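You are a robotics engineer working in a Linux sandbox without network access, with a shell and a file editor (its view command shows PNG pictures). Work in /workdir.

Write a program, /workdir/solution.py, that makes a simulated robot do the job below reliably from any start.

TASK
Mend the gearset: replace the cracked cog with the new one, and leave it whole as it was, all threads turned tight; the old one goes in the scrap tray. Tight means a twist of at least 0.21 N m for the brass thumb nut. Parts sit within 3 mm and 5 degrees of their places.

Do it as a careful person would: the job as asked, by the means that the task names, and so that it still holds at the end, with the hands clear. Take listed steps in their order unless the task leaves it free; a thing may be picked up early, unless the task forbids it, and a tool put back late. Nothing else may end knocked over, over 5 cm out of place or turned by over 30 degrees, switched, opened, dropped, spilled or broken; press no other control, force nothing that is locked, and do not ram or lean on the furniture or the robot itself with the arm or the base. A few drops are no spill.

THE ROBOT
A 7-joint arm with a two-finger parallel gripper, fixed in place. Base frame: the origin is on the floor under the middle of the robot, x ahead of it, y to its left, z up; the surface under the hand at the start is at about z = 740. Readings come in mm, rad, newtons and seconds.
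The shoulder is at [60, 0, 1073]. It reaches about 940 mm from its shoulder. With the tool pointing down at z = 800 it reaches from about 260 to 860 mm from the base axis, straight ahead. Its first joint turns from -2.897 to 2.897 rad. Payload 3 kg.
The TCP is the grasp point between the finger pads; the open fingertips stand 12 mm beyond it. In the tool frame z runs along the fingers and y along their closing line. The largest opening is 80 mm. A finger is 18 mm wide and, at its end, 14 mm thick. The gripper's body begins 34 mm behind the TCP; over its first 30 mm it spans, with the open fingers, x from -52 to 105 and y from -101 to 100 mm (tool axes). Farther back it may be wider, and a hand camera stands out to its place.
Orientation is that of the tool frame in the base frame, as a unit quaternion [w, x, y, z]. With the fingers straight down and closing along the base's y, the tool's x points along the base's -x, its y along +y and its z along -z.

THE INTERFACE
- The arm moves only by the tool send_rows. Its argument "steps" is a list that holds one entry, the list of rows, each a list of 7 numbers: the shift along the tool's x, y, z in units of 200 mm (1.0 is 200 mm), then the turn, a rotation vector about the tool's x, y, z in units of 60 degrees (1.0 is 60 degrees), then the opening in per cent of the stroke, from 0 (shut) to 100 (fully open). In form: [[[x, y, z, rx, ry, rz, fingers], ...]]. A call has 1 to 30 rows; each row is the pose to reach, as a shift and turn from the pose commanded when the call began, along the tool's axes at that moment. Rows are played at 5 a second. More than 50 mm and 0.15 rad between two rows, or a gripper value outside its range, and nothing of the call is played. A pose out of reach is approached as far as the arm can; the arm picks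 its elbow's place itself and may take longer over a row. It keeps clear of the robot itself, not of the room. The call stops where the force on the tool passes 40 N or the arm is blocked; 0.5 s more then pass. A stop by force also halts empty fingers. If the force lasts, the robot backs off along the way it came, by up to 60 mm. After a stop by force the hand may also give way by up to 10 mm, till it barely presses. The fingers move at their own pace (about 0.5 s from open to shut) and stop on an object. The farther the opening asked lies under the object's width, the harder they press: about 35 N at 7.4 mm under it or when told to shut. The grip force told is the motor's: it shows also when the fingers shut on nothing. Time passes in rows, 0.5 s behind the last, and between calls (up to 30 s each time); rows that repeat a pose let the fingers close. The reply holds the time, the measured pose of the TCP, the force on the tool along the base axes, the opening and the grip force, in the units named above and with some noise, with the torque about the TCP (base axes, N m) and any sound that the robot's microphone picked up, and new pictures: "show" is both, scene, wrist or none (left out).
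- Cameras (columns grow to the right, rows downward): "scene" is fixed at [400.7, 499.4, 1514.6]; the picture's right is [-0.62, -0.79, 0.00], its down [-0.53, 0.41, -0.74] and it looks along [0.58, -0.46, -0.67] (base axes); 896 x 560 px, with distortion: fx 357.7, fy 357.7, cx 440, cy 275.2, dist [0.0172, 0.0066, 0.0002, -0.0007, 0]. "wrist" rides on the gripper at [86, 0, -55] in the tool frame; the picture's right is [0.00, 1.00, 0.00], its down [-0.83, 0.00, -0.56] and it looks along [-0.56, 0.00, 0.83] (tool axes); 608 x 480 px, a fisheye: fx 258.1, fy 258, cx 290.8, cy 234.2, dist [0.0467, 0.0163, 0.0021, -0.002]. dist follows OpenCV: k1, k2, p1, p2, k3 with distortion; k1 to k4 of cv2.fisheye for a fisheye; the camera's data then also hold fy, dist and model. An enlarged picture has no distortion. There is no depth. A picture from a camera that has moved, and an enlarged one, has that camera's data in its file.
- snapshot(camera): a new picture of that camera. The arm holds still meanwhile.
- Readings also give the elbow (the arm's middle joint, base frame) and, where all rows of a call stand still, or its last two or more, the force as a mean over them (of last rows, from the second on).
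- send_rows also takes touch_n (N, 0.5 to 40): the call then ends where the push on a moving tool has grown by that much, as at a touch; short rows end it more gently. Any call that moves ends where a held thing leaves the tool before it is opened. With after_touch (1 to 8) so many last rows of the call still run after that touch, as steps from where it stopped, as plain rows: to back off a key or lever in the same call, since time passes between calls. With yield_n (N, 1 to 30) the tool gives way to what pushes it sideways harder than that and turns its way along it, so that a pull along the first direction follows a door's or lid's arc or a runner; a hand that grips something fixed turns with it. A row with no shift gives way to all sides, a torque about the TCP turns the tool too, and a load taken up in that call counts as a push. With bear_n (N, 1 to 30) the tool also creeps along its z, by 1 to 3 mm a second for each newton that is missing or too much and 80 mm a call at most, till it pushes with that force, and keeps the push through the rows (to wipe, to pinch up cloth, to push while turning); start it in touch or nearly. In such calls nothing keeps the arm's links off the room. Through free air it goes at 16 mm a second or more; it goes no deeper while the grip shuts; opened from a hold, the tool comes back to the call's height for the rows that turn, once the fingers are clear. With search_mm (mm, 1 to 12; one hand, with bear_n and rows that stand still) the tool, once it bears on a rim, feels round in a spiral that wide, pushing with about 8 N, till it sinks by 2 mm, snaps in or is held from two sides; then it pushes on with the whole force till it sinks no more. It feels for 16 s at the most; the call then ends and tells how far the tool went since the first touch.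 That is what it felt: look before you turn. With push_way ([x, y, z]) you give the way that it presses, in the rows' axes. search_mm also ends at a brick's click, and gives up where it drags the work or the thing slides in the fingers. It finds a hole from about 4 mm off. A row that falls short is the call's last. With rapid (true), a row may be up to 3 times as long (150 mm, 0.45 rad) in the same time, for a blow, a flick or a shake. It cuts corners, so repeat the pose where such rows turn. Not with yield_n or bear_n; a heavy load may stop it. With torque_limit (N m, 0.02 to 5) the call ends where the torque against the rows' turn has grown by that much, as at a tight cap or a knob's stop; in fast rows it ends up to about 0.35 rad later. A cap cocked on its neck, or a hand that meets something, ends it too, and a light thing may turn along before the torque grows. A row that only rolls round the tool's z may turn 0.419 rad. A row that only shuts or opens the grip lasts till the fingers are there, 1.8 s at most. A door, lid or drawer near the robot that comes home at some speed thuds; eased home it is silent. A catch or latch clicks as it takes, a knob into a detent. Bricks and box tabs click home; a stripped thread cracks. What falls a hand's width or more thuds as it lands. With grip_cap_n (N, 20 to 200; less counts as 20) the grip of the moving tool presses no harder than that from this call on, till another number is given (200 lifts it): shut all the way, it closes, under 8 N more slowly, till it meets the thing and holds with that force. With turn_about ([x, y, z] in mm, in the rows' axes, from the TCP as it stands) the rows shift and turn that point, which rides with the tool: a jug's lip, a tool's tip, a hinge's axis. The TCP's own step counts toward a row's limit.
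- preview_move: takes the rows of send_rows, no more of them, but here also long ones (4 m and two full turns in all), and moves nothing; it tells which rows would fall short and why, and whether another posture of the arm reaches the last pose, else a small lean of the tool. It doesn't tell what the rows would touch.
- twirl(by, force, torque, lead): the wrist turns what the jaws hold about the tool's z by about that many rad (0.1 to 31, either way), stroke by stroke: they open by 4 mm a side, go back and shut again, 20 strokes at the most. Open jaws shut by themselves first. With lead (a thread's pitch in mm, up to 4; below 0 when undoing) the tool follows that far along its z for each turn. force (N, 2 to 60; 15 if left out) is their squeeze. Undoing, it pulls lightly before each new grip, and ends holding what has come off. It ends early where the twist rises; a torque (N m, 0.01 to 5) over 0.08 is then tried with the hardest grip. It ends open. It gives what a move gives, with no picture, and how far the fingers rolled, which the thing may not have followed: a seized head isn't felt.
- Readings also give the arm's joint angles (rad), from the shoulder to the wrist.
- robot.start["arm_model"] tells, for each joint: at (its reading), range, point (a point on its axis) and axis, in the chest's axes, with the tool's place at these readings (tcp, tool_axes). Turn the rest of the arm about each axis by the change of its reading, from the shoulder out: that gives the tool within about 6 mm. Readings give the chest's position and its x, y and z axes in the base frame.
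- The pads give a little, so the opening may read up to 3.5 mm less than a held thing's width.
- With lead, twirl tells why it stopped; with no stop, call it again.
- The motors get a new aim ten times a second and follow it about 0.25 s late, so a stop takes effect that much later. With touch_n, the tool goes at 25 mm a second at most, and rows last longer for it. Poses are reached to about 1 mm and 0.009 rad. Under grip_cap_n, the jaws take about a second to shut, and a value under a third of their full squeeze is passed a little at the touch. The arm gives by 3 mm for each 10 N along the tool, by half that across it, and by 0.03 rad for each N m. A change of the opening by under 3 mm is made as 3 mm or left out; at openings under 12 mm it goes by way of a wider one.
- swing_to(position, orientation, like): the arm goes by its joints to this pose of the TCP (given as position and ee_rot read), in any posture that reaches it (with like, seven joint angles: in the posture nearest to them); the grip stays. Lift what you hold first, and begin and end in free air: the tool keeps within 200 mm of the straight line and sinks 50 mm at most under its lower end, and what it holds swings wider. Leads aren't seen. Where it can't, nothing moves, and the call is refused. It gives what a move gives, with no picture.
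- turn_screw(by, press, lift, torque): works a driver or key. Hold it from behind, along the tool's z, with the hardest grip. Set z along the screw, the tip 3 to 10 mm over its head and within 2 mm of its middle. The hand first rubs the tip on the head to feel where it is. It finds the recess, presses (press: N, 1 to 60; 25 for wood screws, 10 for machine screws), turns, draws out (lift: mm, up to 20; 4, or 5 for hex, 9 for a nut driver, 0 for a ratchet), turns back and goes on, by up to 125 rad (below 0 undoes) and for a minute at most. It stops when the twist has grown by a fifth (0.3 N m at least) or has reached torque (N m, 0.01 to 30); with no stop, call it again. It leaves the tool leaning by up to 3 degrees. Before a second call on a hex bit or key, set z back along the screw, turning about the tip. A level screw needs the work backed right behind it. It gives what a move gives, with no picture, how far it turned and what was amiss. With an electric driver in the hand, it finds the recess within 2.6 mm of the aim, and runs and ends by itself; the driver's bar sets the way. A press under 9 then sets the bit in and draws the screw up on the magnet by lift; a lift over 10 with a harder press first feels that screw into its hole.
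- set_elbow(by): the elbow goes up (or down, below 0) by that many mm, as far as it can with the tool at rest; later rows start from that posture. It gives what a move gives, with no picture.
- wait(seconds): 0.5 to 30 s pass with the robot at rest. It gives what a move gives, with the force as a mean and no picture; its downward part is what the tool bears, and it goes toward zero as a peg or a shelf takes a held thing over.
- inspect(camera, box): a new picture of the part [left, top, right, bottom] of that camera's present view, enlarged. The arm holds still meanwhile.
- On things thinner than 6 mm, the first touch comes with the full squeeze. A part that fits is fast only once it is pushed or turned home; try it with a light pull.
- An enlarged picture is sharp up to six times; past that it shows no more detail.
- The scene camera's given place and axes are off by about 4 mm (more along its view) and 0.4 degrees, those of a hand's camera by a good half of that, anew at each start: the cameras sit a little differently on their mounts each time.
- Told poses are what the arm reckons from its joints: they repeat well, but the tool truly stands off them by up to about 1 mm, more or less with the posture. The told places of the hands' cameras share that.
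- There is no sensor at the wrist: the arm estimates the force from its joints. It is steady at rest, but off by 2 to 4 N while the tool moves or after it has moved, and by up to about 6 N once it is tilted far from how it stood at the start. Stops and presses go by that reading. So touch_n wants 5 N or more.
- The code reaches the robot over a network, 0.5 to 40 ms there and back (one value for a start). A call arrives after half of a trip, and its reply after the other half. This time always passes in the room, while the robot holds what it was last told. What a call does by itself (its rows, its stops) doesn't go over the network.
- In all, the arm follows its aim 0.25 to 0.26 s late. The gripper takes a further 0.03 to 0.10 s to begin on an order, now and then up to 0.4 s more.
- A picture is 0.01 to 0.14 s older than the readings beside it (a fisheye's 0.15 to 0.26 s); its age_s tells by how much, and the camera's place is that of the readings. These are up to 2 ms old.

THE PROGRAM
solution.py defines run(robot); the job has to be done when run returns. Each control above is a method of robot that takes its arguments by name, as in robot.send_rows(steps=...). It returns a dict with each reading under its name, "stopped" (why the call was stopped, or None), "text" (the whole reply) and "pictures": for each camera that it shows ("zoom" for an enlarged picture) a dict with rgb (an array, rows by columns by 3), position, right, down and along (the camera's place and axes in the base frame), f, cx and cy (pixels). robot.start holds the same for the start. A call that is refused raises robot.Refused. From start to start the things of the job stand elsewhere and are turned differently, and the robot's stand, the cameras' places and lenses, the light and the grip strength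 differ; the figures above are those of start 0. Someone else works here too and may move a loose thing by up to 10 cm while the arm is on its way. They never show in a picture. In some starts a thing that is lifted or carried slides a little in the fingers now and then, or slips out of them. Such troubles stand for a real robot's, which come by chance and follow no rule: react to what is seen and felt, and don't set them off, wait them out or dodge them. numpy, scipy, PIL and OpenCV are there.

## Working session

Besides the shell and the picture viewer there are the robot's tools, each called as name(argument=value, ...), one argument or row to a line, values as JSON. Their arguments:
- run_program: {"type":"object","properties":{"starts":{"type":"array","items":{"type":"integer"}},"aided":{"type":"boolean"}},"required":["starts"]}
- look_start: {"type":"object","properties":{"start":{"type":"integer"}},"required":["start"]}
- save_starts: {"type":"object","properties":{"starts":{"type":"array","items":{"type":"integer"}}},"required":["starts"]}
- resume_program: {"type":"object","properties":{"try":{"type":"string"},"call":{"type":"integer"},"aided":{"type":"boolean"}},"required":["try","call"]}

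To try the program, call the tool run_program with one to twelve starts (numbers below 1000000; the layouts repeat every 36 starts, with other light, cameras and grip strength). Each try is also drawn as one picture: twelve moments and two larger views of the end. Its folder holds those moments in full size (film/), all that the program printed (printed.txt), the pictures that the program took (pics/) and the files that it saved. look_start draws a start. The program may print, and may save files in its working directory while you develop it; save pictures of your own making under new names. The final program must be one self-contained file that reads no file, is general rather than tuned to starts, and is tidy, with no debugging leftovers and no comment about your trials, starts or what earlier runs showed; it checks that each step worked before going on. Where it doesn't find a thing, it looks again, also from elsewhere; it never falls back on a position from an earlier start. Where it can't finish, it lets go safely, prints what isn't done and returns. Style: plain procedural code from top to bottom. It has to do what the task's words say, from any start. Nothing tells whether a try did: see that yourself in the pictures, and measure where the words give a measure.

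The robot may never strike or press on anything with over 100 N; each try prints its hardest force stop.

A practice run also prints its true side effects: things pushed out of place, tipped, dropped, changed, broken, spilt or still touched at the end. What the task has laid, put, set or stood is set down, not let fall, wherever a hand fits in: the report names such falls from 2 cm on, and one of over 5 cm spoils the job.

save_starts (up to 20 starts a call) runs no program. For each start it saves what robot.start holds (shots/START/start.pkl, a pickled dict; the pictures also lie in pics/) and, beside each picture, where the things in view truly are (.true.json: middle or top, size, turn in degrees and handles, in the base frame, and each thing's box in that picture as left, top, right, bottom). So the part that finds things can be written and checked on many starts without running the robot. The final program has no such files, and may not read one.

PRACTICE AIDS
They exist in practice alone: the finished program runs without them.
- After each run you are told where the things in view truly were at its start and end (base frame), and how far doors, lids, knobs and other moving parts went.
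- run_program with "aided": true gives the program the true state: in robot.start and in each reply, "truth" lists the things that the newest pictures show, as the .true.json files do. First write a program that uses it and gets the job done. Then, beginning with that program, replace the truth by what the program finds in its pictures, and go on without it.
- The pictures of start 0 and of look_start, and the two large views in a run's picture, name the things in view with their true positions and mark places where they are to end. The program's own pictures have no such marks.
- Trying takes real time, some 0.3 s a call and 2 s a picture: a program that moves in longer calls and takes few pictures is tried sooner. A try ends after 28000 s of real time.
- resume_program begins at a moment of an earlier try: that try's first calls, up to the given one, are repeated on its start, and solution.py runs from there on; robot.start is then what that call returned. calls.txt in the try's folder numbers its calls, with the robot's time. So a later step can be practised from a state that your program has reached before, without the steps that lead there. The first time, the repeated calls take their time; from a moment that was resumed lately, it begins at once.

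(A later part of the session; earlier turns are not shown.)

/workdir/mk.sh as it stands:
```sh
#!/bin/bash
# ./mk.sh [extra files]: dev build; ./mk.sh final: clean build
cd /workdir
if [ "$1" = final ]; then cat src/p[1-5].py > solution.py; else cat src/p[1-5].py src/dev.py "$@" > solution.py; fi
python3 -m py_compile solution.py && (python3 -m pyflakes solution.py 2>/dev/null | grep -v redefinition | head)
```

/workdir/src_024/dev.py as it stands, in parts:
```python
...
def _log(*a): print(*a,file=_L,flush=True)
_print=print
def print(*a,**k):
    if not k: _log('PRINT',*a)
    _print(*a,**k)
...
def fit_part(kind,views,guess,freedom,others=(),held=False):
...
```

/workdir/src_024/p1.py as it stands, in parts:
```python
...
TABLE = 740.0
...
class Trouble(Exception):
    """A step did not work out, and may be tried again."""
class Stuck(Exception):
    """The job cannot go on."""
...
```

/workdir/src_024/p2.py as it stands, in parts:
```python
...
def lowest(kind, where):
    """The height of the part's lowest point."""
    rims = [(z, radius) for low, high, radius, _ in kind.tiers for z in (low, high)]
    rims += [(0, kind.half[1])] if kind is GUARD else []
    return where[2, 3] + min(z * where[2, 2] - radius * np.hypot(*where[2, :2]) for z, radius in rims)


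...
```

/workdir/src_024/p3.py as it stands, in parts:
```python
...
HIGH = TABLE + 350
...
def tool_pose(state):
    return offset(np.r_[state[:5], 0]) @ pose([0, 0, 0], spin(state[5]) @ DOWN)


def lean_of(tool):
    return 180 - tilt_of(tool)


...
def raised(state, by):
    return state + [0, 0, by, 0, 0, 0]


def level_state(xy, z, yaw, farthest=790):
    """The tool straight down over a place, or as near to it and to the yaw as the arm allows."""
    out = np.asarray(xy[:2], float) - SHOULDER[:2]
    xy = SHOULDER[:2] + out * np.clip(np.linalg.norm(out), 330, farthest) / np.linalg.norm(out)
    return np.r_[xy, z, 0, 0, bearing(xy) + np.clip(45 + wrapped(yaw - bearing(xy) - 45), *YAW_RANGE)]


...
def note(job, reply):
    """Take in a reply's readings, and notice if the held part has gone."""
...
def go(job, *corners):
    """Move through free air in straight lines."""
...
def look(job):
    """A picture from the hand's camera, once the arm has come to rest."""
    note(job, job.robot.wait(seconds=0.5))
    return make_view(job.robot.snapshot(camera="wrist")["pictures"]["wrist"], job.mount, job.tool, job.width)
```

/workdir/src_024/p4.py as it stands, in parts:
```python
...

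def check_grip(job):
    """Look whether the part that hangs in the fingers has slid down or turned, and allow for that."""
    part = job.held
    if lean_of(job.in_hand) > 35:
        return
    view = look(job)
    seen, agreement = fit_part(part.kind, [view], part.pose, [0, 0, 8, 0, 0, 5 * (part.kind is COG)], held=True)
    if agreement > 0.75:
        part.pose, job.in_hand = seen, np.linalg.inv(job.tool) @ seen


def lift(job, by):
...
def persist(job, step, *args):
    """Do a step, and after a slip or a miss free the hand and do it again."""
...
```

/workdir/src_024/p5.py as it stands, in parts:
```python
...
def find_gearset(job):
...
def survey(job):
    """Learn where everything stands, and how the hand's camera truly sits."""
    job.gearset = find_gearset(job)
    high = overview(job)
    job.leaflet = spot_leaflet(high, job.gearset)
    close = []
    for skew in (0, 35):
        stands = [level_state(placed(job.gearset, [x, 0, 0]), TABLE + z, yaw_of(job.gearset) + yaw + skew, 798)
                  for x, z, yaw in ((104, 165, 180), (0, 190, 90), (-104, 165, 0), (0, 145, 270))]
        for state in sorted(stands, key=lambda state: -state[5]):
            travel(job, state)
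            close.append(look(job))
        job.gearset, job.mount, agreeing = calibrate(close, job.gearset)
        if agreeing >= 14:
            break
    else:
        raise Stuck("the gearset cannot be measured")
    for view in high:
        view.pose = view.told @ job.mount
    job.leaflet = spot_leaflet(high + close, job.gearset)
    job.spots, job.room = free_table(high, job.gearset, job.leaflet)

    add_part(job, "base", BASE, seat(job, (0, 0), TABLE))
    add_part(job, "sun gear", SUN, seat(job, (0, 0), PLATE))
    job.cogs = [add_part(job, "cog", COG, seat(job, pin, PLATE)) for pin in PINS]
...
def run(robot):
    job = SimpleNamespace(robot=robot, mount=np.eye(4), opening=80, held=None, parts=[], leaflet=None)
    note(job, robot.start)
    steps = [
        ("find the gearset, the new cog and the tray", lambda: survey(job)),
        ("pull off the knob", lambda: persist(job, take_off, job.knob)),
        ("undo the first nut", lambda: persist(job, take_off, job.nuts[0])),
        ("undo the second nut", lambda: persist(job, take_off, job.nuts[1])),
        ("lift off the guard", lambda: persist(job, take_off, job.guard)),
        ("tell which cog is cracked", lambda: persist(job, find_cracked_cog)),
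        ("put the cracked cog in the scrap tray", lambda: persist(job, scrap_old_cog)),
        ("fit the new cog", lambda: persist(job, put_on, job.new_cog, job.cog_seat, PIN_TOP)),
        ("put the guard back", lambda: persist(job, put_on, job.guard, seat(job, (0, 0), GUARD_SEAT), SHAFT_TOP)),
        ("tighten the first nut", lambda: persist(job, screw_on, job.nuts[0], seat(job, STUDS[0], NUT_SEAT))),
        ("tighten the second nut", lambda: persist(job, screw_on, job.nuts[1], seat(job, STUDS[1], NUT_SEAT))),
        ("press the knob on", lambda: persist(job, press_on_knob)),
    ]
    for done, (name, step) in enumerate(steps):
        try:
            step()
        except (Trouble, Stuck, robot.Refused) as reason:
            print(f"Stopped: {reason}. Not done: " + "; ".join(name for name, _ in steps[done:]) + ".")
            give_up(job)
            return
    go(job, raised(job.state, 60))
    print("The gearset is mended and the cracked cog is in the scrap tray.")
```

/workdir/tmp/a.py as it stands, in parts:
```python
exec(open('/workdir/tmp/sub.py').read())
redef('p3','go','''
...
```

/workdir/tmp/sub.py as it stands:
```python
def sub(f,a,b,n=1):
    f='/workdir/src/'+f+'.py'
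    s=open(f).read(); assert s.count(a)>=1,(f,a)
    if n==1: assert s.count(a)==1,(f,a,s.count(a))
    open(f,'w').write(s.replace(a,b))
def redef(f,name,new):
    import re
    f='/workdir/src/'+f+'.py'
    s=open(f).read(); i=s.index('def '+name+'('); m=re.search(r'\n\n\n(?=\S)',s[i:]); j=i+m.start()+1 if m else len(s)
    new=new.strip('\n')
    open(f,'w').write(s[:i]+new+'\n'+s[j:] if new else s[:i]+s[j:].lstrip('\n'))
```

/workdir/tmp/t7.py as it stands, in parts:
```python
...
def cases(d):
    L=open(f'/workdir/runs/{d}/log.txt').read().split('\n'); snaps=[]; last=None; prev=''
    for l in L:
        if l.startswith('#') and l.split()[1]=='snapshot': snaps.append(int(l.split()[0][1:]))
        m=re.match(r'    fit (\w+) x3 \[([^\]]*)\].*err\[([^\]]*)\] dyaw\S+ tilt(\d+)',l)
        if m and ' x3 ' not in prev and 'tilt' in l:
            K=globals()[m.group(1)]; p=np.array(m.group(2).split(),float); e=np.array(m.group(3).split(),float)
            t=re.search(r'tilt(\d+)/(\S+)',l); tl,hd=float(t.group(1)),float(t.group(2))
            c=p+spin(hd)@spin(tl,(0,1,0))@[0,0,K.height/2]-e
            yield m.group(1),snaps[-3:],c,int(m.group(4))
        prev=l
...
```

```bash
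cd /workdir; cat > tmp/sl.sh <<'EOF'
#!/bin/bash
# sl.sh RUN: for each retry, the line before and the resulting examine + calls till next hold
python3 - "$@" <<'PY'
import sys,re
for d in sys.argv[1:]:
    L=open(f'/workdir/runs/{d}/log.txt').read().split('\n')
    cl=lambda l:re.sub(r' +',' ',re.sub(r'dev\[[^]]*\]|arm-?\d+/\d+|F \[[^]]*\]|Mz[-\d.]+|; the comm.*','',l))[:150]
    for i,l in enumerate(L):
        if l.startswith('PRINT Again') or l.startswith('PRINT Stop'):
            print(d,cl(L[i-1])); print('   ',l[6:])
            for j in range(i+1,len(L)):
                if 'reach_for>travel' in L[j] or L[j].startswith('PRINT'):
                    print('   ',cl(L[j-1])); print('   ',cl(L[j])[:60]); break
PY
EOF
chmod +x tmp/sl.sh; tmp/sl.sh 024_start{2,7,12,15} 023_start{8,3,28,16}; for s in 14 15; do grep -A3 "scrap_old_cog>set_down" runs/024_start$s/log.txt | tail -1 | cut -c1-100;  grep -A6 "scrap_old_cog>set_down" runs/024_start$s/log.txt | tail -2 | cut -c1-120; done
```

```text
024_start2 #157 t584 hover_over>travel 13 [668.9 377.2 834.5 -0.1 0. 143.2] w0.0 g31 stopped in row 10: the held thing left the tool
    Again: the nut left the fingers.
     fit NUT x3 [655.9 401.8 740. ] tilt0/163 yaw-100.6 a=0.98 2.0s err[-0.2 0.8 0. ] dyaw0.4 tilt0
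    #175 t623 reach_for>travel 20 [656.1 402.7 804.3 -0.1 -0.1 9
024_start7 #126 t607 hover_over>travel 22 [748.8 290.7 851. 0.1 -0.2 35.6] w0.0 g30 stopped in row 7: the held thing left the tool
    Again: the new cog left the fingers.
     fit COG x3 [764.7 303.5 739.7] tilt2/1 yaw-81.1 a=0.93 2.5s err[ 0.2 -0.4 -0.3] dyaw8.9 tilt0
    #144 t650 reach_for>travel 22 [765.5 303.1 839.4 0. -0. 59.7
024_start12 #88 t485 hover_over>travel 16 [339. 541. 868.3 0.3 -0. 222.2] w0.0 g28 stopped in row 6: the held thing left the tool
    Again: the guard left the fingers.
     ears -48.78 -> -131.93 True
    #106 t519 reach_for>travel 11 [320.3 536.2 834.5 9.3 -20.9 2
024_start12 #162 t606 hover_over>travel 17 [317. 528.4 868.1 0.1 0.1 222.3] w0.0 g26 stopped in row 10: the held thing left the tool
    Again: the guard left the fingers.
     ears -48.28 -> -45.24 True
    #180 t638 reach_for>travel 7 [287. 497.4 817.2 4.1 -10.4 229
024_start15 #36 t57 hover_over>travel 14 [685.5 155.7 863. 0.1 -0.3 -55.3] w0.0 g29 stopped in row 5: the held thing left the tool
    Again: the knob left the fingers.
     fit KNOB x3 [686. 192.7 794.5] tilt1/-79 yaw-96.5 a=0.96 1.2s err[ 1.1 -0.5 -0.5] dyaw-0.5 tilt0
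    #55 t97 reach_for>travel 20 [685.5 193.3 857.9 0.2 -0. 83.7]
024_start15 #112 t528 hover_over>travel 16 [549.9 244.7 868.7 -0.1 -0.3 182.1] w0.0 g32 stopped in row 7: the held thing left the tool
    Again: the guard left the fingers.
     ears -89.79 -> -170.73 True
    #130 t561 reach_for>travel 9 [563.2 244.7 834.6 -7.7 -23.9 1
024_start15 #205 t683 hover_over>travel 11 [598.2 460.1 796. -0.2 -0.1 5.4] w0.0 g34 stopped in row 2: the held thing left the tool
    Again: the nut left the fingers.
     fit NUT x3 [598.4 460.3 739.6] tilt1/-119 yaw-69.3 a=0.97 2.0s err[ 1.4 0.2 -0.4] dyaw-0.3 tilt0
    #224 t724 reach_for>travel 6 [598.7 459.9 804.3 -0.1 -0.1 0.
023_start8 #75 t457 hover_over>travel 19 [397.7 497.7 843. -0.1 -0.1 248.4] w0.0 g35 stopped in row 9: the held thing left the tool
    Again: the nut left the fingers.
     fit NUT x3 [430.1 475.5 739.8] tilt1/116 yaw0.3 a=0.97 1.9s err[ 1.1 -0.3 -0.2] dyaw0.3 tilt0
    #93 t497 reach_for>travel 9 [609.1 332.5 859.5 -0.1 0.1 224.
023_start8 #117 t539 take>lift 9 [640.7 362.8 818.1 0.3 0. 75. ] w0.0 g34 stopped in row 7: the held thing left the tool
    Again: the cracked cog left the fingers.
     fit COG x3 [640.1 363.6 753.7] tilt1/-171 yaw-3.4 a=0.93 1.3s err[ 0.9 -0.4 -0.3] dyaw-9.4 tilt0
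    #135 t576 reach_for>travel 22 [640.6 364. 833.7 0.3 -0.2 76.
023_start8 #190 t667 take>lift 4 [767.6 27.2 774.9 0.2 -0. 156.1] w0.0 g34 stopped in row 4: the held thing left the tool
    Again: the nut left the fingers.
     fit NUT x3 [767.4 27.7 739.9] tilt0/69 yaw-99.0 a=0.97 1.8s err[ 0.4 -0.3 -0.1] dyaw-0.0 tilt0
    #208 t705 reach_for>travel 8 [767.3 27.9 804.5 0.1 -0.1 151.
023_start3 #104 t519 take>lift 9 [641.6 144.2 834.2 0.2 0.1 170.2] w0.0 g35 stopped in row 9: the held thing left the tool
    Again: the cracked cog left the fingers.
     fit COG x3 [642. 144.8 753. ] tilt3/-110 yaw11.5 a=0.95 1.3s err[ 0.7 -1. -1.1] dyaw9.5 tilt0
    #122 t555 reach_for>travel 7 [641.7 144.9 833.7 -0. -0.1 171
023_start28 #171 t615 hover_over>travel 13 [206.8 710. 836. 0. 0.4 207.5] w0.0 g34 stopped in row 6: the held thing left the tool
    Again: the nut left the fingers.
     fit NUT x3 [163.1 711. 754.4] tilt89/44 yaw-44.8 a=0.88 1.9s err[ 0.9 0.5 -0.5] dyaw-11.8 tilt90
    #189 t676 reach_for>travel 9 [173.2 721. 805.6 -13.4 13.8 22
023_start16 #80 t678 unscrew>let_go 3 [190.6 665.8 868.1 -0.2 0. 169.1] w42.0 
    Again: the nut is still on its thread.
     fit NUT x3 [189.9 666.1 802.4] tilt1/-36 yaw5.7 a=0.97 1.9s err[-1.1 1. 0.4] dyaw0.7 tilt0
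    #98 t738 reach_for>travel 9 [190.2 666. 867. 0. -0.1 220.1] 
023_start16 #126 t1136 take>lift 9 [294.1 666.2 837.4 0.4 -0.2 90.3] w11.6 g35 stopped in row 6: the held thing left the tool
    Again: the guard left the fingers.
     ears -179.89 -> -180.00 True
    #144 t1171 reach_for>travel 22 [296.7 667.7 917.9 0.1 -0.1 1
#113 t524 set_down>let_go 3  [719.5 412.9 823.6   0.2   0.1 209.5] F [ 0.8  1.7 -0.2] Mz-0.10 w37.8 
    fit COG x1 [717.1 410.6 744. ] tilt0/0 yaw-10.1 a=0.86 0.5s err[-2.9 -3.4  0. ] dyaw7.9 tilt0
#116 t530 reach_for>travel 19  [270.4 766.  818.3  -0.3  -0.2 205.1] F [0.9 2.  0. ] Mz-0.04 w37.8 dev[17.0, 53.0] arm24
#161 t609 set_down>let_go 3  [869.3 -48.2 825.4  -0.5  -4.3 160.6] F [-0.5 -1.1  0.4] Mz0.02 w37.1 d
    fit COG x1 [866.2 -48.  744. ] tilt0/0 yaw-35.8 a=0.85 0.4s err[-3.8 -1.   0. ] dyaw2.2 tilt0
#164 t617 reach_for>travel 22  [485.2 536.7 854.    0.3   0.3 160.1] F [ 0.   0.4 -0.4] Mz0.00 w40.3 dev[31.0, 90.0] arm
```

```bash
cd /workdir; python3 - <<'EOF'
import glob,re
for d in sorted(glob.glob('/workdir/runs/02[134]_*')+glob.glob('/workdir/runs/01[45]_*')):
    L=open(d+'/log.txt').read().split('\n')
    for i,l in enumerate(L):
        m=re.match(r'    fit (\w+) x1 .* a=([\d.]+).*err\[([^\]]*)\]',l)
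        if m and i>2 and ('>travel' in L[i-2] or '>travel' in L[i-3] and 'set_elbow' in L[i-2]) and 'snapshot' in L[i-1]:
            e=[float(x) for x in m.group(3).split()]
            if (e[0]**2+e[1]**2)**.5>8 or (i+1<len(L) and 'fit' in L[i+1] and 'view_of' not in L[i-2]): print(d[-11:],L[i-2][:40],m.group(1),m.group(2),e,'|',re.sub(' +',' ',L[i+1])[:70])
EOF
```

```text
015_start17 #95 t525 reach_for>travel 22  [ 68.4 842 COG 0.73 [0.8, -2.0, 0.0] |  fit COG x1 [ 69.7 840.9 740. ] tip [0. 0.] yaw-49.5 a=0.69 0.6s err[ 
015_start17 #105 t578 reach_for>travel 10  [ 68.4 84 COG 0.61 [1.2, -3.5, 0.0] |  fit COG x1 [ 72.5 836.2 740. ] tip [0. 0.] yaw-58.3 a=0.57 0.7s err[ 
015_start17 #115 t631 reach_for>travel 10  [ 68.3 84 COG 0.63 [0.9, -3.9, 0.0] |  fit COG x1 [ 72.6 836.1 740. ] tip [0. 0.] yaw-57.5 a=0.57 0.7s err[ 
015_start17 #125 t685 reach_for>travel 10  [ 68.9 84 COG 0.68 [0.4, -0.6, 0.0] |  fit COG x1 [ 71.8 840.3 740. ] tip [0. 0.] yaw-58.4 a=0.60 0.7s err[ 
015_start17 #135 t739 reach_for>travel 10  [ 68.4 84 COG 0.62 [0.6, -4.2, 0.0] |  fit COG x1 [ 71.9 835.4 740. ] tip [0. 0.] yaw-51.5 a=0.56 0.7s err[ 
015_start17 #147 t794 reach_for>travel 10  [ 68.9 84 COG 0.65 [1.2, -2.2, 0.0] |  fit COG x1 [ 72.3 838.5 740. ] tip [0. 0.] yaw-61.0 a=0.60 0.7s err[ 
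015_start17 #157 t848 reach_for>travel 10  [ 68.2 84 COG 0.64 [1.3, -3.7, 0.0] |  fit COG x1 [ 72.2 836.6 740. ] tip [0. 0.] yaw-52.8 a=0.57 0.7s err[ 
015_start17 #167 t901 reach_for>travel 10  [ 68.3 84 COG 0.64 [1.3, -2.6, 0.0] |  fit COG x1 [ 72.2 836.6 740. ] tip [0. 0.] yaw-54.4 a=0.57 0.6s err[ 
024_start11 #132 t550 reach_for>travel 9  [428.5 114 GUARD 0.00 [51.7, -85.3, 0.5] |  ears -102.91 -> -16.20 False
/024_start5 #116 t565 reach_for>travel 16  [150.4 72 COG 0.00 [-52.7, -16.9, 0.0] |  fit COG x1 [202.2 748.3 740. ] tilt0/0 yaw-38.0 a=0.86 0.7s err[0.2 0
024_start52 #124 t558 reach_for>travel set_elbow {'b COG 0.00 [73.0, -53.8, 0.0] |  fit COG x1 [488. 600.2 740. ] tilt0/0 yaw-177.5 a=0.93 0.8s err[-1. -
```

```bash
cd /workdir; cat > tmp/e.py <<'EOF'
exec(open('/workdir/tmp/sub.py').read())
redef('p4','check_grip','''
def check_grip(job):
    """Look whether the part that hangs in the fingers has slid down, and allow for that."""
    part = job.held
    if lean_of(job.in_hand) > 35:
        return
    view = look(job)
    seen, agreement = fit_part(part.kind, [view], part.pose, [0, 0, 8, 0, 0, 0], held=True)
    if agreement > 0.75:
        part.pose, job.in_hand = seen, np.linalg.inv(job.tool) @ seen
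''')
sub('p5','''    job.gearset = find_gearset(job)
''','''    job.gearset, job.parts = find_gearset(job), []
''')
sub('p5','raise Stuck("the gearset cannot be measured")','raise Trouble("the gearset cannot be measured")')
sub('p5','lambda: survey(job))','lambda: persist(job, survey))')
sub('p5','''    go(job, raised(job.state, 60))
''','''    go(job, level_state(job.state, HIGH, job.state[5], 690))
''')
EOF
python3 tmp/e.py; cat > tmp/x4.py <<'EOF'


# ---- stress: let parts fall at random moments of a carry
import random as _rnd
_play=play
_drops=[0]
def play(job, states, **how):
    if job.held and not how and len(states)>2 and _drops[0]<9 and _R.random()<1-(1-0.022)**len(states) \
            and lowest(job.held.kind,job.held.pose)>TABLE-1 and not any(fr.name in('unscrew','work_down') for fr in _tb.extract_stack()):
        k=_R.randrange(2,min(len(states),20)); _drops[0]+=1
        rows=[]
        for i,state in enumerate(states[:k+2]):
            step=np.linalg.inv(job.tool)@tool_pose(state); turn=np.degrees(Rotation.from_matrix(step[:3,:3]).as_rotvec())
            rows.append([float(v) for v in (*step[:3,3]/200,*turn/60,(job.held.grip+5)/0.8 if i>=k-1 else 0)])
        r=job.robot.send_rows(steps=[rows]); r=dict(r); r['stopped']='the held thing left the tool'
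        note(job,r)
    return _play(job,states,**how)
_run4=_run
def _run(robot):
    global _R,print
    _R=_rnd.Random(int(sum(robot.start['joint angles'])*1e5)+int(robot.start['pictures']['scene']['rgb'].sum()))
    print=lambda *a: (_log('PRINT',*a), None if a[0].startswith('Again') and 'left the fingers' in a[0] else _print(*a))
    _run4(robot); _print('drops',_drops[0])
EOF
./mk.sh tmp/x4.py
```

```text
(no output)
```

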